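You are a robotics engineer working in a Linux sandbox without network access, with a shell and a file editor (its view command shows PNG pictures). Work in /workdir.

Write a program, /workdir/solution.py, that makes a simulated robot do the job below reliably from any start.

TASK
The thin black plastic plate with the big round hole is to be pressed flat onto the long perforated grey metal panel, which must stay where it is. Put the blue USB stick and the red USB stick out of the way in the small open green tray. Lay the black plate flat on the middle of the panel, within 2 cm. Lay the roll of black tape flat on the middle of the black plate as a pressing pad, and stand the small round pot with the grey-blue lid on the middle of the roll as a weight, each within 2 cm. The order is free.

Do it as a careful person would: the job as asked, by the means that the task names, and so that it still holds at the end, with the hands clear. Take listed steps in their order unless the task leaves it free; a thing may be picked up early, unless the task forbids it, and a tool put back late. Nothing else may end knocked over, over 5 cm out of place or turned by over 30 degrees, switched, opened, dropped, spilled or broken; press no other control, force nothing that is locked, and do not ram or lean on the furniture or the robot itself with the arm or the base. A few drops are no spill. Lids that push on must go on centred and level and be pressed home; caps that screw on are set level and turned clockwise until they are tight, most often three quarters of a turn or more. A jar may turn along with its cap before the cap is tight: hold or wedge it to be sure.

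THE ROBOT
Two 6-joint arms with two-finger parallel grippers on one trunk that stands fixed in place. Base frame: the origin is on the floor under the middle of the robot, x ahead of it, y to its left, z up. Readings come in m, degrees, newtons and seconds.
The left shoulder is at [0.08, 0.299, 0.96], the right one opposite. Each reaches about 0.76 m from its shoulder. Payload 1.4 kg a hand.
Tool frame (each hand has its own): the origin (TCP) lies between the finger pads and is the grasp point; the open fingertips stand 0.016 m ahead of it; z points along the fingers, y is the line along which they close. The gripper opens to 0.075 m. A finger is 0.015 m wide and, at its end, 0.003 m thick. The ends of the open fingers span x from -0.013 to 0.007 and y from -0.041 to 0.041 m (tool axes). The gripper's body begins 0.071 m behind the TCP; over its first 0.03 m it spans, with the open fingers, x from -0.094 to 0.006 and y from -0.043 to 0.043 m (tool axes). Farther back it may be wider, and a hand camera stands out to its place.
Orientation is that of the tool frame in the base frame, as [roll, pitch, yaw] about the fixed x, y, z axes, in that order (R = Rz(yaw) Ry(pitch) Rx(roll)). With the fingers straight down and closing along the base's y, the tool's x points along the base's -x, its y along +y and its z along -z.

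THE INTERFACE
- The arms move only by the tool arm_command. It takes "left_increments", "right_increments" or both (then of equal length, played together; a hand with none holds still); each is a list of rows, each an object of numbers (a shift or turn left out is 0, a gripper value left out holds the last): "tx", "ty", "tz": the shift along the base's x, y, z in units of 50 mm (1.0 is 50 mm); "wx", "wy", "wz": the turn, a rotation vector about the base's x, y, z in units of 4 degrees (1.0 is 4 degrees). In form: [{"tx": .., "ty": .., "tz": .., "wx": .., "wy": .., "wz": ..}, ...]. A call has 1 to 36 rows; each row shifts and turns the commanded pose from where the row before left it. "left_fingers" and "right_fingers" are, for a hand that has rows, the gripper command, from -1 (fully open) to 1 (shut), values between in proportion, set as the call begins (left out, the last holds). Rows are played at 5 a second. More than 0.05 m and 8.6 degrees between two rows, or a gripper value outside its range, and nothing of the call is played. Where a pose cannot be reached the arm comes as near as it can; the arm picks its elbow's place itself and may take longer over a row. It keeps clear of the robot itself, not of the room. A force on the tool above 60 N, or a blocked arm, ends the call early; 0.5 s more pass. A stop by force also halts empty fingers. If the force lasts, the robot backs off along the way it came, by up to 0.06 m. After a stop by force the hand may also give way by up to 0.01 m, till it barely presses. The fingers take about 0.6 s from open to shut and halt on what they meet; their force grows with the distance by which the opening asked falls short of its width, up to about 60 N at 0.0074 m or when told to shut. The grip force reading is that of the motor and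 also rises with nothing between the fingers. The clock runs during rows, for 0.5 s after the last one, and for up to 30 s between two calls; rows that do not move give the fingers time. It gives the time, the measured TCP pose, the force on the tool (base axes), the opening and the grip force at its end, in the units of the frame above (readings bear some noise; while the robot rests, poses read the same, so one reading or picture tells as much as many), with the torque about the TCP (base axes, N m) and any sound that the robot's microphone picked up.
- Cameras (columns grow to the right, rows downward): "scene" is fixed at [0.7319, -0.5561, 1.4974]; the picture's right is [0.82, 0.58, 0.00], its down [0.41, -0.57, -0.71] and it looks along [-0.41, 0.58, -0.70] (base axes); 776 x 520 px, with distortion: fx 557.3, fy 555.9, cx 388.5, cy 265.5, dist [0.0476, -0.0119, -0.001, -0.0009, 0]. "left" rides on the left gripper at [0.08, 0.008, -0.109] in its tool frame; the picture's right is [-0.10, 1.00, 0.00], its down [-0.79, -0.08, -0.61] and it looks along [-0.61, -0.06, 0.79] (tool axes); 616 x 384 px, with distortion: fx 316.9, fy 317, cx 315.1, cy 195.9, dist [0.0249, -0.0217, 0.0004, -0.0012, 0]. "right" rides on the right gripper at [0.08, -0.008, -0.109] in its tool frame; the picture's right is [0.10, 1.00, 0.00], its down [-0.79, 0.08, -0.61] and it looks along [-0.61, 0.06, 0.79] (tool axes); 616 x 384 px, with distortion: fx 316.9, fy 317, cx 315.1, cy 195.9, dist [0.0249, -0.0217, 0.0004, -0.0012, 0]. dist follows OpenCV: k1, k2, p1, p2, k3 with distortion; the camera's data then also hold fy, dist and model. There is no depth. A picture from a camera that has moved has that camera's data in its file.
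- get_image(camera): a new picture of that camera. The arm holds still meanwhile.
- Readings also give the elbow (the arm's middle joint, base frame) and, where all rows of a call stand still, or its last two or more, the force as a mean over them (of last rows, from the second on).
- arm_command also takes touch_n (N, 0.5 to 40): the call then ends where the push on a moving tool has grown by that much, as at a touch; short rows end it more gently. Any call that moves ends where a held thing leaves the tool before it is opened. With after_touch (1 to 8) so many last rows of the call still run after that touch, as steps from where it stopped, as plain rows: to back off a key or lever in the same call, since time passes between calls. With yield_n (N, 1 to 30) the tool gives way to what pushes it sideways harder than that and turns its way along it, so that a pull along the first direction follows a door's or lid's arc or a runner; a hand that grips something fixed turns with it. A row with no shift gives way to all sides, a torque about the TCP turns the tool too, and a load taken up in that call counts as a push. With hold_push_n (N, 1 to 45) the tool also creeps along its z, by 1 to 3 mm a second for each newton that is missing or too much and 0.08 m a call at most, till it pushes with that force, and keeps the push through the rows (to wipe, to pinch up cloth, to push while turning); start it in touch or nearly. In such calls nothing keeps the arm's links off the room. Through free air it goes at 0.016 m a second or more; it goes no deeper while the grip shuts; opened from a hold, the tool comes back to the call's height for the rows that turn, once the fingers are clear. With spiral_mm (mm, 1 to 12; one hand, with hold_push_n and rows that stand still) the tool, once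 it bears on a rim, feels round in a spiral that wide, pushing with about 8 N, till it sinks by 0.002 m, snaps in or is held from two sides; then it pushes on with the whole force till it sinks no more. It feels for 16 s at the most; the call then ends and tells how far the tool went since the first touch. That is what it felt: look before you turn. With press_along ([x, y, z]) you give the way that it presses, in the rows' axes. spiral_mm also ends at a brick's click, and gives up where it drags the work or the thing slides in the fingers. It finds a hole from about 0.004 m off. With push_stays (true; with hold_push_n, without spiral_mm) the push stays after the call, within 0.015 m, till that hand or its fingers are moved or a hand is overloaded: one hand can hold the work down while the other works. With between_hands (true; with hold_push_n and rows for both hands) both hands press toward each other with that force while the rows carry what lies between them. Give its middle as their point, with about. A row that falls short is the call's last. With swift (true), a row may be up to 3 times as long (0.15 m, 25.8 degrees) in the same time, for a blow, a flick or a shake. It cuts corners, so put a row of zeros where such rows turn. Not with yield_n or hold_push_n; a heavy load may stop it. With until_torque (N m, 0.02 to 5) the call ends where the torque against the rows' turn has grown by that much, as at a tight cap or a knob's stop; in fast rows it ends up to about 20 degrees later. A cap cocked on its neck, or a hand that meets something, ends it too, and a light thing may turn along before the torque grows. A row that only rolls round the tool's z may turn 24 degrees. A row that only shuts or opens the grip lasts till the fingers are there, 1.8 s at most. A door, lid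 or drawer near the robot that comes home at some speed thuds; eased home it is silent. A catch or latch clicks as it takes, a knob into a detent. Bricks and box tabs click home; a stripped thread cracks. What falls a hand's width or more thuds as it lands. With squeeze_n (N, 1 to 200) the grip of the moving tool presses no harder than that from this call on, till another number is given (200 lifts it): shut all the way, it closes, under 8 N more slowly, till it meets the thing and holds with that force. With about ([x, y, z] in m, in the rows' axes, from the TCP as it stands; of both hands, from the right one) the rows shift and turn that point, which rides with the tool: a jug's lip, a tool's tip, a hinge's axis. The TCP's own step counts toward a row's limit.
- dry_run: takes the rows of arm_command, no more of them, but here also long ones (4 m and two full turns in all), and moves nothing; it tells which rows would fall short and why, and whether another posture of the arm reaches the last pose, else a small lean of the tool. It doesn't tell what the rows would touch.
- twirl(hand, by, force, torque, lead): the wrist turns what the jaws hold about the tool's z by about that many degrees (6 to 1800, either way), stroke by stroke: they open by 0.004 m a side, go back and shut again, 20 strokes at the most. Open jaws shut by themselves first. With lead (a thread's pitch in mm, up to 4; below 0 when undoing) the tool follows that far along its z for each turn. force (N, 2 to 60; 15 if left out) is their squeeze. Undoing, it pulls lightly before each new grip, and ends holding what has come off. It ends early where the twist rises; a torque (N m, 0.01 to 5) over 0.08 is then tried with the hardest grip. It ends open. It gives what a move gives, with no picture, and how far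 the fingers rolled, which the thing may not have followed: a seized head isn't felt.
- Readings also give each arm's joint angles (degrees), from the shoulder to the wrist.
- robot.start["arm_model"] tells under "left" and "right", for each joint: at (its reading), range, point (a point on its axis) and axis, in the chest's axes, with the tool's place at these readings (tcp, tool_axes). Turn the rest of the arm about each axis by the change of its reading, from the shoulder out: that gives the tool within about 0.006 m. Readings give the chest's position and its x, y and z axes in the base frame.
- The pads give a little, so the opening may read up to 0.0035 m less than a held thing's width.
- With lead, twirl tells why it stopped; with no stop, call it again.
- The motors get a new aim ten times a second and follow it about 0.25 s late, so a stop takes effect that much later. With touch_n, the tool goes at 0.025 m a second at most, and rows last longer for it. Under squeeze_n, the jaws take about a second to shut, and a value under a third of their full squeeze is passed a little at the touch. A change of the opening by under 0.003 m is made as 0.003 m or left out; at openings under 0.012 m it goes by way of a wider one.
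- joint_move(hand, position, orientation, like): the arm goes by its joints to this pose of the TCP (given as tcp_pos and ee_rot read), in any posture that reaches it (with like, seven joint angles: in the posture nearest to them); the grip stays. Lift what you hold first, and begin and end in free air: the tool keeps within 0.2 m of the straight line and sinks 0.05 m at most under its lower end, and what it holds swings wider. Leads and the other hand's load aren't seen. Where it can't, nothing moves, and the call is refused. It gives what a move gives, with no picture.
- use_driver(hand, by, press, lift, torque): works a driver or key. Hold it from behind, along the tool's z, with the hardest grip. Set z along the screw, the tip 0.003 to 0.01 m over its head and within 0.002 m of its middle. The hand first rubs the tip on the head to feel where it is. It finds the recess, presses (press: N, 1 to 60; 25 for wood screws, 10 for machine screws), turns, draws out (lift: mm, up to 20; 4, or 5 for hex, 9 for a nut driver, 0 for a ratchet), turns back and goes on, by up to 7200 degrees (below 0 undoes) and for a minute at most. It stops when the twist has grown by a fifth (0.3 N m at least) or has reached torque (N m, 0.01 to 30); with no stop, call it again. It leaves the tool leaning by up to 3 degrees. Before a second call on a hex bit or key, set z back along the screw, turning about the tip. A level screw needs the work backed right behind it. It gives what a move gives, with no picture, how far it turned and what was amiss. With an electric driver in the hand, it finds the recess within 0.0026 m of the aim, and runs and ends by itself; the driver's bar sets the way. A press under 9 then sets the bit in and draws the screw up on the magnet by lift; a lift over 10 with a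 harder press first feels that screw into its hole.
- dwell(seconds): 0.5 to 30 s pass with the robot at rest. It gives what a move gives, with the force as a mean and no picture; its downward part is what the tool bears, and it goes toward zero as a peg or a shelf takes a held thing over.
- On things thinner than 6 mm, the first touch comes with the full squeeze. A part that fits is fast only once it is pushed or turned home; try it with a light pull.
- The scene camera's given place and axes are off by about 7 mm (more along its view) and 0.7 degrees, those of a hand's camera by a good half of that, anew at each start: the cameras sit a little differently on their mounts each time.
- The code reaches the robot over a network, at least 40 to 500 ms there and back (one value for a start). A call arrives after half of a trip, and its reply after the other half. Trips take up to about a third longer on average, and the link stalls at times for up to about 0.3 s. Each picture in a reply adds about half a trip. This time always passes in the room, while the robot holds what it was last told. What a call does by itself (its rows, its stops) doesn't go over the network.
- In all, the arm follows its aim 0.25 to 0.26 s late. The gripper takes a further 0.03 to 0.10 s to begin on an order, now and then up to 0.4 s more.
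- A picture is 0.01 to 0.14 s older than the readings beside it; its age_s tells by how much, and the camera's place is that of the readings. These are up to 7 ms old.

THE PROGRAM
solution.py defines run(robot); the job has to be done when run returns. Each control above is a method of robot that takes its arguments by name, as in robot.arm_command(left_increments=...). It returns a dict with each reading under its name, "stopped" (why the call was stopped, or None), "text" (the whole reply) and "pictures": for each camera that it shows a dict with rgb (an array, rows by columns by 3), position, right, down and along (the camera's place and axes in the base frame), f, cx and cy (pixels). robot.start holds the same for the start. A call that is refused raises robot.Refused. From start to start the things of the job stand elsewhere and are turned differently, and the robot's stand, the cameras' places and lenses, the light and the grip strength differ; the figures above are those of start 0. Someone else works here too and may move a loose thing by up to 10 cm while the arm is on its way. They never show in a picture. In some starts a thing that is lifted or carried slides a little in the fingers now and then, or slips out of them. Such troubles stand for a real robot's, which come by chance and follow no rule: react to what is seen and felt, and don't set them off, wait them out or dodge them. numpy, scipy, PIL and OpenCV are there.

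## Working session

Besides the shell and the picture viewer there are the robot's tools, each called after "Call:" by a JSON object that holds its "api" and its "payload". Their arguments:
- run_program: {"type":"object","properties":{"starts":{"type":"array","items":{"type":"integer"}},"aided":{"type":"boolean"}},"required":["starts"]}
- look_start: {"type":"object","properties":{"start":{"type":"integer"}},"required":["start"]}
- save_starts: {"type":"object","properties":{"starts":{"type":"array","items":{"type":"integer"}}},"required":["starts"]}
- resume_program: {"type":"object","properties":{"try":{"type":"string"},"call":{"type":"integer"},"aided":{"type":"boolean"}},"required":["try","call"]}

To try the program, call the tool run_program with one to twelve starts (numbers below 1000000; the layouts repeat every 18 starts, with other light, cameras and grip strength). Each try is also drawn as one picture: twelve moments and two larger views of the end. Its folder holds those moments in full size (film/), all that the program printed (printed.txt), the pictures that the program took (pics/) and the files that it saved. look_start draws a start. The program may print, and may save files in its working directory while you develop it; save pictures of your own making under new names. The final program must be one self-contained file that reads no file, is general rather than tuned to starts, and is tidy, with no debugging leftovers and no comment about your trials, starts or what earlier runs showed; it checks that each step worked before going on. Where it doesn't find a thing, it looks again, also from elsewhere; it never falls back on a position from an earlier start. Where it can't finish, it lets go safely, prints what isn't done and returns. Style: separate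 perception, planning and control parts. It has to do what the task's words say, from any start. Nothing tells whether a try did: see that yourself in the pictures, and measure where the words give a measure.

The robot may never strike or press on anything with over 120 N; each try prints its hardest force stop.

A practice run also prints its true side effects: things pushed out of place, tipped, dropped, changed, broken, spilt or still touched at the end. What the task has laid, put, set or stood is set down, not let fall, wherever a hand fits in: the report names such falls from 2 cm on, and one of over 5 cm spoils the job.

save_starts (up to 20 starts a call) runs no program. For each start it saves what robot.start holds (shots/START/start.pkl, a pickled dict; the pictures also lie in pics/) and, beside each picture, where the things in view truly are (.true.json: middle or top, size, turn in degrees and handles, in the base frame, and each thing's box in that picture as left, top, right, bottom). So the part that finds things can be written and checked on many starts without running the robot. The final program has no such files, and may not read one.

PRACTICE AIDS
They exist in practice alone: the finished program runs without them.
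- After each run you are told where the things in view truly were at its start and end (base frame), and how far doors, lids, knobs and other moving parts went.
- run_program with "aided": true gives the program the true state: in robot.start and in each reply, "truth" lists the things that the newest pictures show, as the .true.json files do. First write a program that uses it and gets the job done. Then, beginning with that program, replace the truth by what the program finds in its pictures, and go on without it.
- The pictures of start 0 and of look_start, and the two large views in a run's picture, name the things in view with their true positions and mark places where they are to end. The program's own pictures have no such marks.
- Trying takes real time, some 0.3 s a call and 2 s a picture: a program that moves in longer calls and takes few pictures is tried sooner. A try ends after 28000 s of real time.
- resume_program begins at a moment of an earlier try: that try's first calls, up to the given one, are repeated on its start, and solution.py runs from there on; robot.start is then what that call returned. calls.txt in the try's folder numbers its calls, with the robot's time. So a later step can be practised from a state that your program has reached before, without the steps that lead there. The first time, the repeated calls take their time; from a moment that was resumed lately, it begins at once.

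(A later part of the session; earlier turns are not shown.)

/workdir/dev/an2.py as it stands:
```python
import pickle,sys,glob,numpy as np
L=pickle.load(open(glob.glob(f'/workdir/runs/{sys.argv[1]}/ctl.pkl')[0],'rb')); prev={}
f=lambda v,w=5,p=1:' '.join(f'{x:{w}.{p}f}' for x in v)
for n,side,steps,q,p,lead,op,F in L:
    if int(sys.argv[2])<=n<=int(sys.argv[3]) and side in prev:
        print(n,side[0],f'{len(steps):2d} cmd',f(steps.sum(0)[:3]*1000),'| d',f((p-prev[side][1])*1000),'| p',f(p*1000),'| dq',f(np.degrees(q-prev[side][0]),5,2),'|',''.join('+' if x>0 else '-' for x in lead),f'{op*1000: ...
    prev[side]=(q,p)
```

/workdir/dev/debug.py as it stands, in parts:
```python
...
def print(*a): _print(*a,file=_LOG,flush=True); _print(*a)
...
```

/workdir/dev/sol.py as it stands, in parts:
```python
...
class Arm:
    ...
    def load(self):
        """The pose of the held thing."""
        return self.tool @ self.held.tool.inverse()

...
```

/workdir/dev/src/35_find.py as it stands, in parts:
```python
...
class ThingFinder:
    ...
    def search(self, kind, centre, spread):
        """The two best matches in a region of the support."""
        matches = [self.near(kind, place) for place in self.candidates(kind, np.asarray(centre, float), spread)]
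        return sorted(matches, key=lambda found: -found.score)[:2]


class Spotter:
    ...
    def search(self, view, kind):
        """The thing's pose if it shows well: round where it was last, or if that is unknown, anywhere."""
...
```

```bash
cd /workdir/dev; python an2.py 018_start39 49 86 | cut -c1-180; grep "tray" ../runs/018_start39/log.txt | cut -c1-170
```

```text
49 l  7 cmd  -1.4   0.2  35.3 | d  -2.7   0.6  31.0 | p 440.8 177.7 773.5 | dq -0.03 -4.46 -0.96  5.92  0.02 -0.03 | ---+++ 17 [0.3, -0.4, -2.9]
50 l 25 cmd 212.4 211.5  -5.6 | d 215.8 208.2   6.1 | p 656.6 385.9 779.6 | dq -17.57 26.07 -47.83 -8.60 26.55 54.52 | -+-+++ 17 [-7.5, -1.4, 0.7]
52 l  2 cmd   1.5   4.8  15.7 | d  -4.9   6.1  -5.0 | p 651.7 392.0 774.6 | dq -0.75 -0.43  1.92 -1.19 -0.36 -0.05 | --+--+ 17 [-1.0, -0.6, -1.6]
53 l  2 cmd   4.8  -0.1   7.6 | d   5.3  -0.0   8.8 | p 657.0 392.0 783.4 | dq  0.03 -0.26 -1.11  0.29 -0.21  0.05 | -----+ 17 [-1.1, 0.2, -1.7]
54 l  2 cmd  -5.3  -1.3  -7.1 | d  -3.2  -1.0  -4.1 | p 653.8 390.9 779.4 | dq -0.10 -0.23  1.27 -0.63 -0.52 -0.05 | --+--+ 17 [7.6, 1.4, -1.2]
55 l  3 cmd  -5.8   1.1 -28.3 | d  -1.2   1.3  -9.8 | p 652.6 392.3 769.6 | dq -0.04  0.89  0.43 -1.05  0.37  0.06 | -++-++ 17 [5.5, 1.4, 0.8]
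56 l  3 cmd   1.1  -3.6 -10.4 | d   3.9  -0.1  -2.8 | p 656.5 392.1 766.8 | dq  0.14  0.73 -0.46 -1.00  0.26  0.22 | +++-++ 17 [-7.5, -1.8, 2.9]
57 l  3 cmd  -0.2  -0.0 -10.0 | d   5.4   0.8   0.2 | p 661.9 392.9 766.9 | dq  0.03  0.29  0.04 -1.75  0.05 -0.02 | +++-++ 17 [-5.0, -0.3, 3.9]
58 l  2 cmd  -1.0   3.7  20.4 | d  -2.3   2.2   0.5 | p 659.6 395.2 767.5 | dq -0.27 -0.15 -0.07  0.71 -0.06  0.11 | -++-++ 17 [-1.6, -0.9, 1.9]
59 l  2 cmd   6.4   1.2  30.4 | d  -8.9  -2.2   6.6 | p 650.7 393.0 774.0 | dq  0.13 -1.12 -0.42  3.91  0.29  0.06 | ---+++ 17 [-1.7, 0.3, -3.1]
60 l  2 cmd   4.8   2.4 -14.2 | d  10.7   2.9   6.4 | p 661.4 395.8 780.5 | dq -0.10  0.08 -0.47 -2.37 -0.05  0.00 | -+--++ 17 [-3.3, -0.6, 0.9]
61 l  7 cmd   2.7 -41.3  -2.1 | d   4.6 -38.1   1.2 | p 666.0 357.7 781.7 | dq  3.82  1.20 -3.34  3.45  1.41  2.53 | ++-+++ 17 [-2.5, 1.1, 0.5]
63 l 17 cmd   2.5  -2.6  -5.1 | d   0.4  -4.5  -5.1 | p 666.5 353.2 776.6 | dq  1.25 -2.75  8.26 -7.23 18.65 63.40 | ++++++ 17 [-4.8, -0.5, 0.3]
64 l  2 cmd   5.9   5.0   6.2 | d   5.9   3.8   4.9 | p 672.4 357.0 781.5 | dq -0.23  0.74 -2.33  0.95  0.27  0.06 | -+-+++ 17 [0.2, 0.3, 0.6]
65 l  2 cmd   2.2  -2.2  15.1 | d  -4.4  -1.6  -5.0 | p 668.0 355.4 776.4 | dq -0.05 -0.29  1.49 -0.58 -0.58  0.03 | --+--+ 17 [6.2, 1.4, -2.4]
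66 l  2 cmd   4.8   0.5   6.7 | d   3.3   0.0   5.8 | p 671.3 355.4 782.2 | dq  0.01 -0.29 -0.44 -0.07 -0.08 -0.01 | -----+ 17 [0.5, -1.1, -2.3]
67 l  2 cmd  -5.5  -0.6 -20.4 | d   2.1  -0.2   2.1 | p 673.4 355.3 784.3 | dq  0.03  0.09 -0.48  0.02 -0.03 -0.02 | -+---+ 17 [-0.4, 0.2, -0.2]
68 l  3 cmd  -5.5  -0.6 -12.7 | d  -4.0  -0.9 -10.3 | p 669.5 354.3 774.0 | dq  0.03  0.60  0.84 -0.56 -0.09  0.01 | -++--+ 17 [1.1, 0.5, 1.9]
69 l  3 cmd   0.6   2.0 -10.0 | d   1.9   0.1  -7.1 | p 671.4 354.4 766.9 | dq  0.07  0.78  0.51 -1.89  0.24  0.12 | -++-++ 17 [-7.6, -0.9, 3.7]
70 l  3 cmd  -1.8   0.3 -10.8 | d   4.5   2.1   0.2 | p 675.9 356.5 767.1 | dq -0.15  0.34 -0.08 -1.49  0.03  0.05 | -++-++ 17 [-3.8, -1.2, 4.1]
71 l  3 cmd  -0.2  -0.0 -10.0 | d   5.4   0.5  -0.8 | p 681.3 357.0 766.3 | dq  0.01  0.49  0.03 -1.99  0.04  0.06 | -++-++ 17 [-5.2, -0.8, 5.7]
72 l  2 cmd   2.0  -0.3  20.8 | d  -2.5  -1.8   0.5 | p 678.8 355.2 766.8 | dq  0.17 -0.06 -0.56  1.65  0.16  0.36 | -++-++ 17 [-3.0, 0.8, 1.3]
73 l  2 cmd   2.9   0.3  25.9 | d  -9.5  -0.2   0.5 | p 669.3 355.0 767.3 | dq -0.07 -0.61 -0.31  3.59 -0.05 -0.06 | --++++ 17 [0.6, 0.7, -1.7]
74 l  2 cmd  10.5   1.2  10.4 | d   7.1  -0.2   9.0 | p 676.4 354.8 776.3 | dq  0.11 -0.57  0.01 -1.47  0.14 -0.01 | --+-++ 17 [0.8, 0.5, -2.1]
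75 l 18 cmd -10.1  -2.1 -14.2 | d  -3.2   0.5   5.6 | p 673.3 355.3 781.9 | dq -1.27  4.38 -12.80 12.57 -20.56 -65.50 | -+-+-- 17 [-11.5, -1.6, 0.8]
77 l  2 cmd   3.3   5.1  -3.0 | d   2.5   4.2  -3.1 | p 675.7 359.5 778.8 | dq  0.05  1.14 -1.52  0.20  1.62  0.41 | -+-+++ 17 [-8.9, -1.4, 0.6]
78 l  3 cmd   2.2   0.1  -9.5 | d   1.9   0.3  -9.1 | p 677.6 359.8 769.6 | dq -0.04  1.91 -1.83  0.18 -0.06  0.17 | -+--++ 17 [-8.5, -1.3, 1.0]
79 l  3 cmd  -3.1  -0.5 -12.7 | d   0.4   0.2  -5.8 | p 678.0 360.1 763.9 | dq -0.02 -0.08  1.76 -2.25  0.02  0.12 | -++-++ 17 [0.1, -0.4, 1.7]
80 l  3 cmd  -1.5  -0.2 -10.0 | d  -2.6  -0.7 -14.8 | p 675.4 359.4 749.1 | dq  0.03  1.45  0.17 -0.81 -0.01  0.16 | -++-++ 17 [-13.5, -2.1, 1.7]
81 l  2 cmd  -0.0  -0.0  -3.0 | d  -0.1  -0.1  -2.1 | p 675.3 359.3 747.0 | dq  0.01  0.32 -0.20 -0.00 -0.00  0.03 | -++-++ 17 [-4.7, -1.0, 1.5]
82 l  2 cmd  -0.0  -0.0  -3.0 | d   0.4  -0.1  -2.1 | p 675.7 359.2 744.9 | dq  0.02  0.22  0.09 -0.42  0.03  0.02 | -++-++ 17 [-3.9, -0.6, 2.2]
83 l  2 cmd  -0.0  -0.0  -3.0 | d   1.4   0.2  -0.5 | p 677.0 359.4 744.4 | dq -0.00  0.13  0.01 -0.50  0.01  0.00 | -++-++ 17 [-3.7, -1.3, 1.6]
84 l  2 cmd  -0.0  -0.0  -3.0 | d   1.7   0.3  -0.2 | p 678.7 359.6 744.2 | dq -0.00  0.05  0.16 -0.71  0.01 -0.02 | -++-++ 17 [1.7, -0.4, 0.6]
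85 l  2 cmd   0.1   0.0   6.0 | d   0.6  -0.0   0.2 | p 679.3 359.6 744.4 | dq -0.00 -0.09  0.24 -0.38 -0.04 -0.00 | -++-++ 17 [-2.9, -0.6, 1.6]
86 l  3 cmd   0.0   0.0   0.0 | d   0.1  -0.2   0.1 | p 679.4 359.4 744.5 | dq  0.04 -0.01 -0.01 -0.01  0.10  0.02 | -++-++ 25 [4.3, 0.1, -0.1]
[ 27    74s]     search green tray (668.8,372.6,718.0 108) col 0.95 edge 1.00 vis 1.00 
[ 51   118s]     confirm green tray (666.7,375.3,718.0 108) col 0.94 edge 1.08 vis 0.81 err [0.4 2.9] yaw 0 tilt 0
[ 62   130s]     confirm green tray (674.5,372.4,718.0 106) col 0.95 edge 1.08 vis 0.77 err [ 1.2 -1. ] yaw 1 tilt 0
[ 76   151s]     confirm green tray (679.0,377.2,718.0 107) col 0.96 edge 1.08 vis 0.72 err [-0.3  1.8] yaw 1 tilt 0
[ 88   166s]     confirm green tray (680.7,376.0,718.0 108) col 0.88 edge 1.11 vis 0.94 err [2.4 1.6] yaw 1 tilt 0
[111   202s]     confirm green tray (679.1,377.1,718.0 108) col 0.86 edge 1.09 vis 0.88 err [0.8 2.6] yaw 1 tilt 0
[127   223s]     confirm green tray (682.6,373.5,718.0 108) col 0.83 edge 1.11 vis 0.79 err [3.3 0.1] yaw 0 tilt 0
[216   362s]     confirm green tray (679.8,376.4,718.0 108) col 0.78 edge 1.11 vis 0.93 err [0.5 2.9] yaw 0 tilt 0
```

```bash
cd /workdir/dev; cat src/25_kinds.py src/60_plan.py
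```

```text
@dataclass(frozen=True, eq=False)
class Prism:
    """An upright solid over a convex, anticlockwise outline."""
    outline: np.ndarray
    bottom: float
    top: float

    @cached_property
    def corners(self):
        return np.vstack([at_height(self.outline, self.bottom), at_height(self.outline, self.top)])

    @cached_property
    def sides(self):
        normals = (np.roll(self.outline, -1, axis=0) - self.outline) @ [[0, -1], [1, 0]]
        normals /= np.linalg.norm(normals, axis=1, keepdims=True)
        return normals.T, (normals * self.outline).sum(1)

    def outside(self, points):
        """How far points lie outside the outline, seen from above; negative inside it."""
        normals, offsets = self.sides
        return (points[..., :2] @ normals - offsets).max(-1)


@dataclass(frozen=True, eq=False)
class Kind:
    """The shape and look of a loose thing. Its frame lies in its underside, x along its length.

    `markings` are lines on its top face; with `core`, its colour shows between the last two only.
    A hollow thing has a `wall` and a `floor`.
    `symmetry` is the turn after which it looks the same, 0 if round.
    """
    name: str
    colour: str
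    body: Prism
    extra: Prism = None
    markings: tuple = ()
    hole: np.ndarray = None
    core: bool = False
    wall: float = 0.0
    floor: float = 0.0
    symmetry: float = 2 * np.pi

    @property
    def height(self):
        return self.body.top

    @property
    def deck(self):
        """The height at which other things rest on it."""
        return self.floor or self.height

    @cached_property
    def corners(self):
        return np.vstack([part.corners for part in (self.body, self.extra) if part])

    @cached_property
    def footprint(self):
        return Prism(hull(self.corners), 0.0, self.height)

    @cached_property
    def radius(self):
        return np.linalg.norm(self.corners[:, :2], axis=1).max()

    def gaps(self, points):
        """How far points, given in its frame, keep clear of it."""
        sideways = self.footprint.outside(points)
        if self.wall:
            sideways = np.maximum(sideways, -sideways - self.wall)
        return np.maximum(sideways, points[..., 2] - self.height)


PANEL_SHAPE = Prism(hull(PANEL_OUTLINE), -PANEL_THICKNESS, 0.0)
STICK_BODY = Prism(MM * rectangle(44.5, 17.5, (-6.8, 0), 2.5), 1.2 * MM, 8.2 * MM)
STICK_PLUG = Prism(MM * rectangle(14, 12, (22, 0)), 2.3 * MM, 6.7 * MM)

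RED_STICK = Kind("red USB stick", "red", STICK_BODY, STICK_PLUG)
BLUE_STICK = Kind("blue USB stick", "blue", STICK_BODY, STICK_PLUG)
TRAY = Kind("green tray", "green", Prism(MM * rectangle(100, 70, rounding=8), 0, 30 * MM),
            markings=(MM * rectangle(98, 68, rounding=7),), wall=2 * MM, floor=4 * MM, symmetry=np.pi)
PLATE = Kind("black plate", "black", Prism(MM * rectangle(135, 82, rounding=6), 0, 4 * MM),
             hole=MM * circle(17, (30.3, 2.3)))
TAPE = Kind("tape roll", "pale line", Prism(MM * circle(31), 0, 19 * MM),
            markings=(MM * circle(31), MM * circle(20.7), MM * circle(17.5)), core=True, symmetry=0.0)
POT = Kind("pot", "slate", Prism(MM * circle(22.5), 22 * MM, 31 * MM), Prism(MM * circle(21.5), 0, 22 * MM),
           symmetry=0.0)
STICKS = (RED_STICK, BLUE_STICK)
OTHER_STICK = {RED_STICK: BLUE_STICK, BLUE_STICK: RED_STICK}
STACK = (PLATE, TAPE, POT)


# ======================================================================================
# Planning
# ======================================================================================

CLEARANCE = 50 * MM
CARRY_GAP = 12 * MM
MAX_PITCH = 35 * DEG
LENGTHWISE, CROSSWISE, ANY_YAW = (0, np.pi), (np.pi / 2, -np.pi / 2), tuple(np.arange(36) * 10 * DEG)


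def excess(value, start, scale):
    """A cost that is nil up to `start` and reaches 1 one `scale` beyond it."""
    return np.maximum((value - start) / scale, 0.0) ** 2


def lookout(tool):
    """The pose, drawn back along the fingers, from which the camera shows what a tool pose would take."""
    return tool.shifted(tool.R[:, 2] / tool.R[2, 2] * 80 * MM)


class Bench:
    """What is known of the work top, and what follows from that for the job.

    The thing that is `in_work` is held to a closer tolerance than those that are done with.
    """
    CLOSE_TOLERANCE, TOLERANCE = 11 * MM, 14 * MM
    FINGERS_ON_STICK = MM * rectangle(14, 30, (-5, 0))
    DETOUR_COST = 40.0

    def __init__(self, panel):
        self.panel = panel
        self.table = panel.p[2] - PANEL_THICKNESS
        self.poses = {}
        self.origins = {}
        self.snags = []
        self.in_work = None

    def record(self, kind, pose):
        """Notes where a thing is; what has been placed on it goes along."""
        if kind in self.poses:
            for rider in [other for other in self.poses if kind in self.bases(other) and self.is_placed(other)]:
                self.poses[rider] = self.poses[rider].shifted(pose.p - self.poses[kind].p)
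        self.poses[kind] = pose
        self.origins.setdefault(kind, pose)

    @staticmethod
    def bases(kind):
        """The loose things that lie under a thing when it is in its place, from the lowest up."""
        return (TRAY,) if kind in STICKS else STACK[:STACK.index(kind)] if kind in STACK else ()

    def carriers(self, kind):
        """The loose things on which a thing may be found."""
        return (PLATE, TRAY) if kind in STICKS else self.bases(kind)

    def outside(self, kind, points):
        return kind.footprint.outside(self.poses[kind].to_local(points))

    def support(self, kind, place):
        """The height at which a thing would rest at this place."""
        heights = [self.panel.p[2] if PANEL_SHAPE.outside(self.panel.to_local(place)) < 0 else self.table]
        heights += [self.poses[carrier].p[2] + carrier.deck for carrier in self.carriers(kind)
                    if carrier in self.poses and self.outside(carrier, place) < 0]
        return max(heights)

    def resting(self, kind, pose):
        """A pose brought level onto the thing's support."""
        return Pose.level([*pose.p[:2], self.support(kind, pose.p)], pose.yaw if kind.symmetry else 0.0)

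    def lies_as(self, kind, pose, tolerance):
        """Whether no part of a thing is farther than the tolerance from where a pose would have it."""
        return np.abs(self.poses[kind].to_world(kind.corners) - pose.to_world(kind.corners)).max() < tolerance

    def seat(self, kind):
        """The middle of the surface on which a thing belongs."""
        if kind is PLATE:
            return self.panel @ Pose.level(PANEL_MIDDLE)
        base = self.bases(kind)[-1]
        return self.poses[base].raised(base.deck)

    def base_ready(self, kind):
        if kind is PLATE:
            return True
        return TRAY in self.poses if kind in STICKS else self.is_placed(self.bases(kind)[-1])

    def is_placed(self, kind):
        if kind not in self.poses or not self.base_ready(kind):
            return False
        if kind in STICKS:
            return self.outside(TRAY, self.poses[kind].p) < -4 * MM
        tolerance = self.CLOSE_TOLERANCE if kind is self.in_work else self.TOLERANCE
        return self.poses[kind].distance_to(self.seat(kind)) < tolerance

    def riders(self, kind, pose):
        """The later things of the stack that overlap a thing at this pose."""
        return [other for other in STACK if kind in self.bases(other) and other in self.poses
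                and kind.footprint.outside(pose.to_local(self.poses[other].p)) < other.radius - 3 * MM]

    def unplaced(self):
        return [kind for kind in STICKS + STACK if not self.is_placed(kind)]

    def first_to_move(self, kind):
        """The topmost thing that keeps a thing from going to its place, or else that thing."""
        in_the_way = self.riders(kind, self.poses[kind]) + self.riders(kind, self.seat(kind))
        return max(in_the_way, key=STACK.index, default=kind)

    def gap(self, points, ignored):
        """How far points keep clear of all loose things but one."""
        return min((kind.gaps(pose.to_local(points)).min() for kind, pose in self.poses.items()
                    if kind is not ignored), default=1.0)

    def goals(self, kind):
        """Poses, each with a cost, at which to set a thing down: its place, or aside to be taken anew."""
        if not self.base_ready(kind):
            return self.places_aside(kind)
        if kind in STICKS:
            goals = [goal for yaw in ANY_YAW for goal in self.tray_goals(kind, yaw)]
        else:
            goals = [(excess(turn_between(yaw, 0.0, np.pi), 0.0, 15 * DEG) if kind is PLATE else 0.0,
                      self.seat(kind) @ Pose.level([0, 0, 0], yaw)) for yaw in ANY_YAW]
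        is_aside = any(self.poses[kind].distance_to(place) < 25 * MM for _, place in self.clear_places(kind)[1:])
        return goals if is_aside else goals + self.places_aside(kind)

    def clear_places(self, kind):
        """Shapes, with their poses, that hold no unknown clutter: where this thing lay, and where larger ones did."""
        owners = [kind] + [other for other in STACK if other.radius > kind.radius and other in self.origins]
        places = [(owner.footprint, self.origins[owner]) for owner in owners]
        return places + [(PLATE.footprint, self.seat(PLATE))] if kind in STICKS else places

    def places_aside(self, kind):
        goals = []
        for (shape, place), yaw in product(self.clear_places(kind), ANY_YAW[::2]):
            turn = Pose.level([0, 0, 0], yaw)
            corners = turn.to_world(kind.corners)
            if place.distance_to(self.poses[kind]) > 25 * MM or not self.base_ready(kind):
                goals.append((self.DETOUR_COST + excess(shape.outside(corners).max(), 10 * MM, 5 * MM)
                              + excess(-self.gap(place.to_world(corners), kind), -20 * MM, 3 * MM), place @ turn))
        return goals

    def tray_goals(self, stick, yaw):
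        """The roomiest place in each half of the tray for a stick at this yaw, and for the fingers on it.

        The first stick leaves as much room for the second, opposite it.
        """
        other, seat, axes = OTHER_STICK[stick], self.seat(stick), rotation(UP * yaw)
        places = MM * at_height(np.array(list(product(range(-33, 34, 3), range(-21, 22, 3)))), 0.0)
        edge = np.linspace(stick.footprint.outline, np.roll(stick.footprint.outline, 1, axis=0), 5).reshape(-1, 2)
        points = places[:, None] + at_height(np.vstack([edge, edge * [1, 0], self.FINGERS_ON_STICK]), 0.0) @ axes.T
        to_wall = (-TRAY.footprint.outside(points) - TRAY.wall).min(1)
        if self.is_placed(other):
            to_other = self.outside(other, seat.to_world(points)).min(1)
        else:
            to_other = other.footprint.outside((points + places[:, None]) @ axes).min(1)
        costs = excess(-to_wall, -10 * MM, 2 * MM) + excess(-to_other, -4 * MM, 2 * MM)
        costs += excess(np.linalg.norm(places, axis=1), 0.0, 0.1)
        best = [np.where(side * places @ axes[:, 1] > 0, costs, np.inf).argmin() for side in (-1, 1)]
        return [(costs[index], seat @ Pose(places[index], axes)) for index in best]

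    def carry_height(self, kind, start, goal):
        """The height at which a thing clears what lies near its way, and the flat things even if it slides down."""
        way = np.linspace(start.p, goal.p, 20)
        tops = [pose.p[2] + other.height for other, pose in self.poses.items()
                if other is not kind and self.outside(other, way).min() < kind.radius + 30 * MM]
        flat = self.panel.p[2] + PLATE.height
        return max(max([flat, goal.p[2]] + tops) + CARRY_GAP, flat + kind.height + 2 * MM)


@dataclass(frozen=True, eq=False)
class Hold:
    """A way to take a thing: the point between the pads and the hand's yaws, in the thing's frame.

    The fingers come down wider than the thing by `slack`, to `tip_height` above its support, and
    let go by `release_slack`. A pitch of `easy_pitch` costs 1. With `tilts` the thing need not stay level.
    """
    point: np.ndarray
    yaws: tuple
    width: float
    slack: float
    release_slack: float
    tip_height: float
    easy_pitch: float
    tilts: bool = False
    cost: float = 0.0

    def tool(self, yaw, pitch, roll):
        """The tool's pose in the thing's frame."""
        axes = tool_axes(yaw, pitch, roll)
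        height = self.tip_height - (hand_points(self.width) @ axes[2]).min()
        tip, heel = PAD_MIDLINE @ axes.T
        contact = tip + (heel - tip) * max((self.point[2] - height - tip[2]) / (heel - tip)[2], 0.1)
        return Pose(np.r_[(self.point - contact)[:2], height], axes)


STICK_HOLD = Hold(MM * np.array([-5, 0, 5]), LENGTHWISE, width=17.5 * MM, slack=16 * MM, release_slack=8 * MM,
                  tip_height=1.8 * MM, easy_pitch=40 * DEG, tilts=True)
STICK_END_HOLD = replace(STICK_HOLD, point=UP * 5 * MM, yaws=CROSSWISE, width=58 * MM, tilts=False, cost=12)
PLATE_HOLD = Hold(MM * np.array([57.4, 2.3, 2]), CROSSWISE, width=20.5 * MM, slack=18 * MM, release_slack=11 * MM,
                  tip_height=0.0, easy_pitch=15 * DEG)
HOLDS = {
    RED_STICK: (STICK_HOLD, STICK_END_HOLD),
    BLUE_STICK: (STICK_HOLD, STICK_END_HOLD),
    PLATE: (PLATE_HOLD,
            replace(PLATE_HOLD, point=MM * np.array([30.3, 30.2, 2]), yaws=LENGTHWISE, width=22 * MM, cost=6),
            replace(PLATE_HOLD, point=MM * np.array([30.3, -27.8, 2]), yaws=LENGTHWISE, width=26.5 * MM, cost=6)),
    TAPE: (Hold(UP * 13 * MM, ANY_YAW, width=62 * MM, slack=13 * MM, release_slack=13 * MM,
                tip_height=5 * MM, easy_pitch=60 * DEG),),
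    POT: (Hold(UP * 24 * MM, ANY_YAW, width=45 * MM, slack=24 * MM, release_slack=24 * MM,
               tip_height=7 * MM, easy_pitch=60 * DEG),),
}


@dataclass(frozen=True, eq=False)
class Grasp:
    """A hold with the hand's yaw, pitch and roll chosen, and how far the thing has slid down in it."""
    kind: Kind
    hold: Hold
    yaw: float
    pitch: float
    roll: float
    slide: float = 0.0

    @cached_property
    def tool(self):
        return self.hold.tool(self.yaw, self.pitch, self.roll).raised(self.slide)

    def set_downs(self):
        """The tool's poses, in the resting thing's frame, in which it may be let go, each with a cost."""
        if not self.hold.tilts:
            return [(0.0, self.tool)]
        return [(excess(np.hypot(change, 0.6 * roll), 0.0, 8 * DEG), self.hold.tool(self.yaw, self.pitch + change, roll))
                for change in np.array([-10, 0, 10]) * DEG for roll in np.array([-20, -10, 0, 10, 20]) * DEG
                if -DEG < self.pitch + change < MAX_PITCH + DEG]


def joint_path(model, joints, targets, stride):
    """Joint vectors along straight lines through the targets, or None if one is out of reach."""
    path, start = [], model.true(joints).tool
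    for target in targets:
        step = start.step_to(target)
        count = int(np.ceil(max(np.linalg.norm(step[:3]) / stride, np.linalg.norm(step[3:]) / (5 * DEG), 1)))
        for k in range(1, count + 1):
            joints = model.solve(start.stepped(step * k / count), joints, 0.5 * DEG)
            if joints is None:
                return None
            path.append(joints)
        start = target
    return path


def swing_path(joints, goal):
    """Joint vectors straight from one posture to another, for where the tool can't keep to a line."""
    count = int(np.ceil(np.abs(goal - joints).sum() / (5 * DEG)))
    return list(np.linspace(joints, goal, count + 1)[1:])


def eased(path):
    """A path without its start, with its first and last steps divided if it is long, to begin and end gently."""
    if len(path) < 4:
        return path[1:]
    return [path[0] + (path[1] - path[0]) / 3, *path[1:-1],
            *(path[-2] + (path[-1] - path[-2]) * share for share in (0.55, 0.88, 1.0))]


class Planner:
    """Chooses for one arm how to take a thing, how to set it down, and from where to look.

    Only the space between the robot and the things of the job is taken to be free of tall clutter,
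    so the hand should stick out beyond it as little as it can.
    """
    GRID, GRID_HALF = 5 * MM, 1.2
    CLUTTER_HEIGHT = 0.26
    MAX_STRETCH = 0.515
    JOINT_MARGIN = 2 * DEG
    MAX_COST = 100.0
    CREEP = 6.5 * MM
    SNAG_SIZE = np.repeat([40 * MM, 40 * DEG], 3)

    def __init__(self, bench, model):
        self.bench, self.model = bench, model
        shapes = [bench.panel.to_world(PANEL_SHAPE.corners)]
        shapes += [pose.to_world(kind.corners) for kind, pose in bench.poses.items()]
        lanes = [(hull(np.vstack([shape, shape * [0, 1, 1], shape * [0, 0, 1]])), 1) for shape in shapes]
        beyond = (drawing(lanes, self.GRID_HALF, self.GRID) < 0.5).astype(np.uint8)
        self.overhang = cv2.distanceTransform(beyond, cv2.DIST_L2, 5) * self.GRID

    def cost(self, tool, opening, ignored=None):
        """How unwelcome a pose of the hand is: for reach, clutter, things nearby and earlier snags."""
        stretch, roll, motor = self.model.wrist(tool)
        if stretch > self.MAX_STRETCH or roll > self.model.limits[5, 1]:
            return np.inf
        points = np.vstack([tool.to_world(hand_points(opening)), motor])
        low = points[points[:, 2] < self.bench.table + self.CLUTTER_HEIGHT]
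        columns, rows = np.round((low[:, :2] + self.GRID_HALF) / self.GRID).astype(int).T
        snags = [np.linalg.norm(tool.step_to(snag) / self.SNAG_SIZE) for snag in self.bench.snags]
        return (excess(stretch, 0.45, 25 * MM) + excess(roll, 30 * DEG, 80 * DEG)
                + sum(excess(-distance, -1.0, 0.2) for distance in snags)
                + excess(self.overhang[rows, columns].max(initial=0.0), 10 * MM, 30 * MM)
                + excess(-self.bench.gap(points, ignored), -10 * MM, 4 * MM))

    def reachable(self, tool):
        """Whether the hand can get to a pose, straight above it, and to its lookout."""
        joints = None
        for pose in (tool, tool.raised(CLEARANCE), lookout(tool)):
            joints = self.model.solve(pose, joints, self.JOINT_MARGIN)
            if joints is None:
                return False
        return True

    def release(self, grasp, goals):
        """The best way within reach to set a held thing down: cost, goal and tool pose; the cost is inf if none."""
        opening, options = grasp.hold.width + grasp.hold.release_slack, []
        for (tool_cost, tool), (goal_cost, goal) in product(grasp.set_downs(), goals):
            options.append((tool_cost + goal_cost, goal, tool))
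        best = (self.MAX_COST, None, None)
        for cost, goal, tool in sorted(options, key=lambda option: option[0]):
            if cost >= best[0]:
                break
            cost += self.cost(goal @ tool, opening, grasp.kind)
            if cost < best[0] and self.reachable(goal @ tool):
                best = (cost, goal, goal @ tool)
        return best if best[1] else (np.inf, None, None)

    def short_of(self, tool):
        """Where to aim so that pitched fingers, which creep outward as the wrist takes up a push, end at a pose."""
        outward = (tool.p - self.model.points[0]) * [1, 1, 0]
        return tool.shifted(-outward / np.linalg.norm(outward) * self.CREEP * np.linalg.norm(tool.R[:2, 2]))

    def grasp(self, kind):
        """The best grasp for bringing a thing to where it has to go, and its cost; (None, inf) if none."""
        pose, goals = self.bench.poses[kind], self.bench.goals(kind)
        options = []
        for hold in HOLDS[kind]:
            rolls = np.array([-10, 0, 10] if hold.tilts else [0]) * DEG
            for yaw, pitch, roll in product(hold.yaws, np.linspace(0.0, MAX_PITCH, 8), rolls):
                grasp = Grasp(kind, hold, yaw, pitch, roll)
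                options.append((hold.cost + excess(pitch, 0.0, hold.easy_pitch) + excess(abs(roll), 0.0, 3.2 * DEG)
                                + self.cost(pose @ grasp.tool, hold.width + hold.slack, kind), grasp))
        best, lowest, tried = None, np.inf, set()
        for cost, grasp in sorted(options, key=lambda option: option[0]):
            if cost >= min(lowest, self.MAX_COST):
                break
            family = (grasp.hold, grasp.pitch, grasp.yaw if kind.symmetry else 0.0)
            if family in tried or not self.reachable(pose @ grasp.tool):
                continue
            tried.add(family)
            cost += self.release(grasp, goals)[0]
            if cost < lowest:
                best, lowest = grasp, cost
        return best, lowest

    def viewpoints(self, point, distances):
        """Tool poses within reach, with their joints, that show a point above the fingers; best first."""
        sight = np.array([-0.36, 0.0, 0.933])
        towards = point - self.model.points[0]
        options = []
        for distance, turn, pitch, roll in product(distances, (0, -35, 35, -70, 70), (0, 12, 24), (0, -15, 15)):
            axes = tool_axes(np.arctan2(towards[1], towards[0]) + turn * DEG, pitch * DEG, roll * DEG)
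            tool = Pose(point - axes @ (sight * distance + self.model.given_mount.p), axes)
            if tool.p[2] > self.bench.table + 0.11 and self.cost(tool, FULL_OPENING) < 4:
                joints = self.model.solve(tool, margin=2 * self.JOINT_MARGIN)
                if joints is not None:
                    options.append((tool, joints))
        return options

    def varied_viewpoints(self, point, distances, count):
        """Viewpoints whose postures differ from one another as much as they can."""
        options = self.viewpoints(point, distances)
        chosen = options[:1]
        while 0 < len(chosen) < min(count, len(options)):
            chosen.append(max(options, key=lambda option: min(np.linalg.norm(option[1] - joints) for _, joints in chosen)))
        return [tool for tool, _ in chosen]
```

```bash
cd /workdir/dev; cat ov.py | head -40; grep "red USB" ../runs/018_start39/log.txt | cut -c1-170; python -c "
import pickle;print(pickle.load(open('../runs/018_start39/picn.pkl','rb')))"
```

```text
from sol import *
import sys,pickle,glob,lib
KN={k.name:k for k in (TRAY,*STICKS,*STACK)}
def views(run):
    d=f'/workdir/runs/{run}'; V={}
    ctl={r[0] for r in pickle.load(open(d+'/ctl.pkl','rb'))}; files=sorted(f for f in glob.glob(d+'/pics/*.png') if '/000_' not in f)
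    F=dict(zip([n for n in range(1,max(ctl)+5) if n not in ctl],files))
    import os,re
    stops={int(l[1:4]) for l in open(d+'/log.txt') if 'TEXT stopped' in l}
    F=dict(zip(pickle.load(open(d+'/picn.pkl','rb')) if os.path.exists(d+'/picn.pkl') else [n for n in range(1,max(ctl)+5) if n not in ctl|stops],files))
    for n,side,(K,D,p,R,free,table),P,pan in pickle.load(open(d+'/views.pkl','rb')):
        if n not in F: continue
        rgb=cv2.imread(F[n])[...,::-1].copy()
        V[n]=(View(rgb,K,D,Pose(p,R),np.unpackbits(free)[:rgb.shape[0]*rgb.shape[1]].reshape(rgb.shape[:2]).astype(np.float32),table),{KN[k]:Pose(*v) for k,v in P.items()},pan and Pose(*pan))
    return V
def draw(v,P):
    im=cv2.resize((255*(v.rgb/255)**0.7).astype(np.uint8),None,fx=1,fy=1)
    for k,pose in P.items():
        for h in (k.body.bottom,k.body.top)[int(k is not TRAY):]:
            pts=pose.to_world(at_height(k.body.outline,h))
            if v.pose.to_local(pts)[:,2].min()>0.02: cv2.polylines(im,[(v.project(pts)*16).astype(np.int32)],True,(255,255,0),1,cv2.LINE_AA,4)
    return im
if __name__=='__main__':
    V=views(sys.argv[1]); ns=sorted(V); ims=[]
    for n in map(int,sys.argv[3:]):
        nxt=[m for m in ns if m>n]; im=draw(V[n][0],V[nxt[0] if nxt else n][1]); cv2.putText(im,str(n),(4,18),0,0.6,(255,0,0),2); ims.append(im)
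    lib.save('/tmp/a.png',lib.grid(ims,int(sys.argv[2])))
[ 27    74s]     search red USB stick (438.4,177.0,720.0 86) col 0.88 edge 0.84 vis 1.00 err [ 1.1 -0.4] yaw 3 tilt 0
[ 27    74s]     search red USB stick (652.8,-69.3,718.0 -2) col 0.45 edge 0.46 vis 1.00 err [ 124.5 -205.7] yaw 92 tilt 12
[ 27    74s] GRASP red USB stick left yaw 266 pitch 35 roll 0 w 18 (438.4,177.0,720.0 86)
[ 31    90s]     confirm red USB stick (436.3,174.2,720.0 89) col 0.85 edge 0.90 vis 1.00 err [-1.  -3.3] yaw 0 tilt 0
[ 37    97s]     confirm red USB stick (437.4,174.6,720.0 89) col 0.84 edge 0.95 vis 1.00 err [ 0.1 -2.9] yaw 0 tilt 0
[ 88   166s]     confirm red USB stick (684.7,361.7,722.0 161) col 0.77 edge 0.67 vis 1.00 err [4.4 1.2] yaw 2 tilt 0
The red USB stick is in its place.
[216   362s]     confirm red USB stick (683.1,362.9,722.0 161) col 0.77 edge 0.66 vis 1.00 err [0.7 3.5] yaw 1 tilt 0
[3, 5, 7, 9, 11, 13, 16, 18, 20, 22, 24, 26, 27, 31, 37, 51, 62, 76, 88, 91, 97, 111, 127, 130, 136, 158, 161, 165, 174, 184, 187, 190, 199, 211, 214, 216]
```

```bash
cd /workdir/dev; python ov.py 018_start39 2 37 51 62 76 88 111; python an2.py 018_start39 38 49 | cut -c1-180
```

```text
38 l  2 cmd  -1.6   0.2  -4.0 | d  -1.7   0.0  -3.5 | p 437.1 178.4 751.2 | dq  0.03  0.17  0.76 -1.02 -0.01  0.04 | -++-++ 34 [0.6, -0.8, 2.2]
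39 l  3 cmd   3.1  -0.4  -6.3 | d   1.7  -0.7  -9.3 | p 438.8 177.7 741.9 | dq  0.07  1.84 -0.68 -0.86  0.03 -0.01 | -+--++ 34 [-0.4, 0.2, 1.0]
40 l  2 cmd   0.4  -0.1  -2.8 | d   1.0  -0.3  -0.1 | p 439.9 177.4 741.7 | dq -0.00  0.03  0.01 -0.31 -0.05  0.00 | -+--++ 34 [-0.7, -0.1, 0.8]
41 l  2 cmd   0.4  -0.1  -2.8 | d   0.0  -0.1  -2.6 | p 439.9 177.4 739.1 | dq  0.01  0.41  0.00 -0.37  0.01 -0.01 | -+--++ 34 [0.3, -0.5, 1.2]
42 l  2 cmd   0.4  -0.1  -2.8 | d  -0.1   0.2  -0.5 | p 439.8 177.6 738.6 | dq -0.01  0.08 -0.01 -0.02  0.04  0.03 | -+--++ 34 [-4.1, 0.5, 3.0]
43 l  2 cmd   0.4  -0.0  -2.8 | d   0.9  -0.4  -0.3 | p 440.7 177.2 738.4 | dq -0.01  0.19 -0.24  0.00 -0.13  0.06 | -+--++ 34 [-4.6, 0.3, 4.2]
44 l  2 cmd   0.4  -0.0  -2.8 | d   1.2  -0.6   0.0 | p 441.9 176.6 738.4 | dq -0.03  0.20 -0.34  0.10 -0.22 -0.00 | -+--++ 34 [-4.0, 0.5, 6.1]
45 l  2 cmd  -1.1   0.1   8.4 | d   0.1   0.2   0.5 | p 442.0 176.8 738.9 | dq -0.02 -0.09  0.02  0.03  0.01 -0.00 | -+--++ 34 [-0.3, 0.1, 1.8]
46 l  2 cmd   5.7  -0.8   9.8 | d  -0.1   0.3   0.5 | p 441.9 177.1 739.3 | dq  0.02 -0.15  0.12 -0.03  0.16 -0.01 | ----++ 34 [3.9, -0.6, -2.6]
47 l  2 cmd   1.5  -0.1   1.3 | d   2.4  -0.4   2.3 | p 444.3 176.7 741.7 | dq -0.01 -0.39  0.11 -0.48 -0.04  0.10 | ----++ 34 [4.0, -0.9, -2.7]
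48 l  7 cmd   0.0   0.0   0.0 | d  -0.9   0.4   0.8 | p 443.4 177.1 742.4 | dq -0.04  0.04 -0.37  0.86  0.00 -0.06 | ----++ 17 [0.8, -0.9, 1.2]
49 l  7 cmd  -1.4   0.2  35.3 | d  -2.7   0.6  31.0 | p 440.8 177.7 773.5 | dq -0.03 -4.46 -0.96  5.92  0.02 -0.03 | ---+++ 17 [0.3, -0.4, -2.9]
```

View /tmp/a.png

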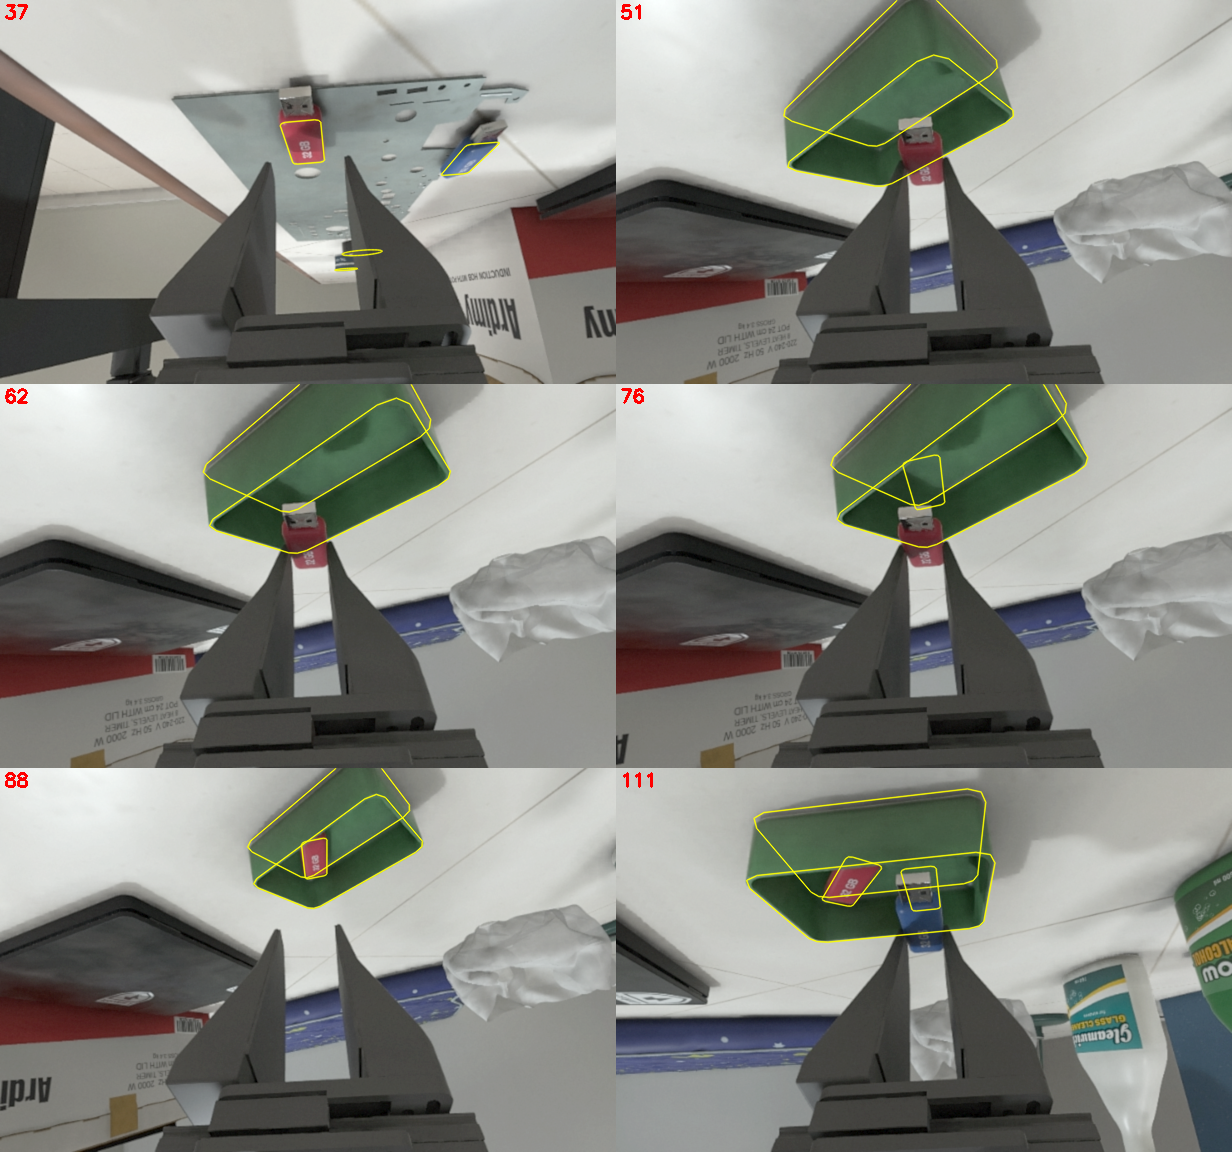

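```bash
cd /workdir/dev; cat > rim.py <<'E'
import glob,pickle,re,sys,numpy as np
np.set_printoptions(precision=1,suppress=True,linewidth=200)
rows=[]
for d in sorted(sum([glob.glob(f'../runs/{b}_*') for b in sys.argv[1:]],[])):
    try: C=pickle.load(open(d+'/ctl.pkl','rb'))
    except Exception: continue
    byn={c[0]:c for c in C}; kind=None; rel=None
    for l in open(d+'/log.txt'):
        if 'GRASP' in l: kind=l.split('GRASP ')[1][:4]; rel=None
        m=re.search(r'release \((\S+),(\S+),(\S+) (\S+)\) pitch (\S+)',l)
        if m: rel=(int(l[1:4]),[float(x) for x in m.groups()])
        m=re.search(r'touch (\w+) miss \[([^\]]*)\]',l)
        if m and rel and kind in('red ','blue'):
            n=int(l[1:4]); miss=np.array(m.group(2).split(),float); c=byn[n]; tgt=c[4]*1000-miss
            sh=np.array([80,299 if c[1]=='left' else -299]); u=(tgt[:2]-sh); u/=np.linalg.norm(u); v=np.array([-u[1],u[0]])
            P=np.array([byn[k][4]*1000-tgt for k in range(rel[0],n+1) if k in byn])
            i=np.argmax(P[:,2]); P=P[i:]
            if P[:,2].min()>20: print(d,n,'RIM',rel[1],miss); continue
            j=np.argmax(P[:,2]<26); a,b=P[j-1],P[j]; q=a+(b-a)*(a[2]-26)/(a[2]-b[2])
            rows.append([rel[1][4],q[:2]@u,q[:2]@v,miss[:2]@u,miss[:2]@v,miss[2]])
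R=np.array(rows); print(len(R))
for lo,hi in((0,22),(22,32),(32,50)):
    S=R[(R[:,0]>=lo)&(R[:,0]<hi)]
    if len(S): print(lo,hi,len(S),S.mean(0),S.std(0))
E
python rim.py 014 016 017 018; sed -n '/def slide/,/^    def [a-z_]*(/p' src/35_find.py
```

```text
../runs/017_start39 59 RIM [660.9, 392.3, 722.0, 158.0, 35.0] [ 9.9  1.  23.9]
../runs/017_start39 73 RIM [676.1, 355.2, 722.0, 159.0, 35.0] [10.6  0.  22.7]
../runs/018_start39 58 RIM [661.2, 392.4, 722.0, 158.0, 35.0] [ 5.8  4.2 26.4]
../runs/018_start39 72 RIM [679.4, 355.1, 722.0, -124.0, 35.0] [ 8.5  0.2 24.8]
52
0 22 15 [19.3  0.3  0.3  1.2 -0.2  1.2] [1.7 1.6 0.6 2.2 0.7 1.8]
22 32 19 [27.9 -0.4  0.   2.7  0.4  1. ] [2.5 1.1 0.6 2.4 1.  2.5]
32 50 18 [35.   0.   0.3  4.6  0.2  1. ] [0.  2.3 0.8 3.6 0.9 3.4]
    def slide(self, view, kind, pose):
        """How far below the given pose a held thing hangs; nil unless that shows clearly."""
        finder = ThingFinder(view)
        found = max((finder.fit(kind, pose.p - UP * drop, [pose.yaw], 4 * MM, MM)
                     for drop in np.arange(-4 * MM, kind.height, 2 * MM)), key=lambda match: match.score)
        drop = pose.p[2] - found.pose.p[2]
        return drop if found.score > self.GOOD_SCORE and drop > 3 * MM else 0.0

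    def shows_in_tray(self, view, kind):
```

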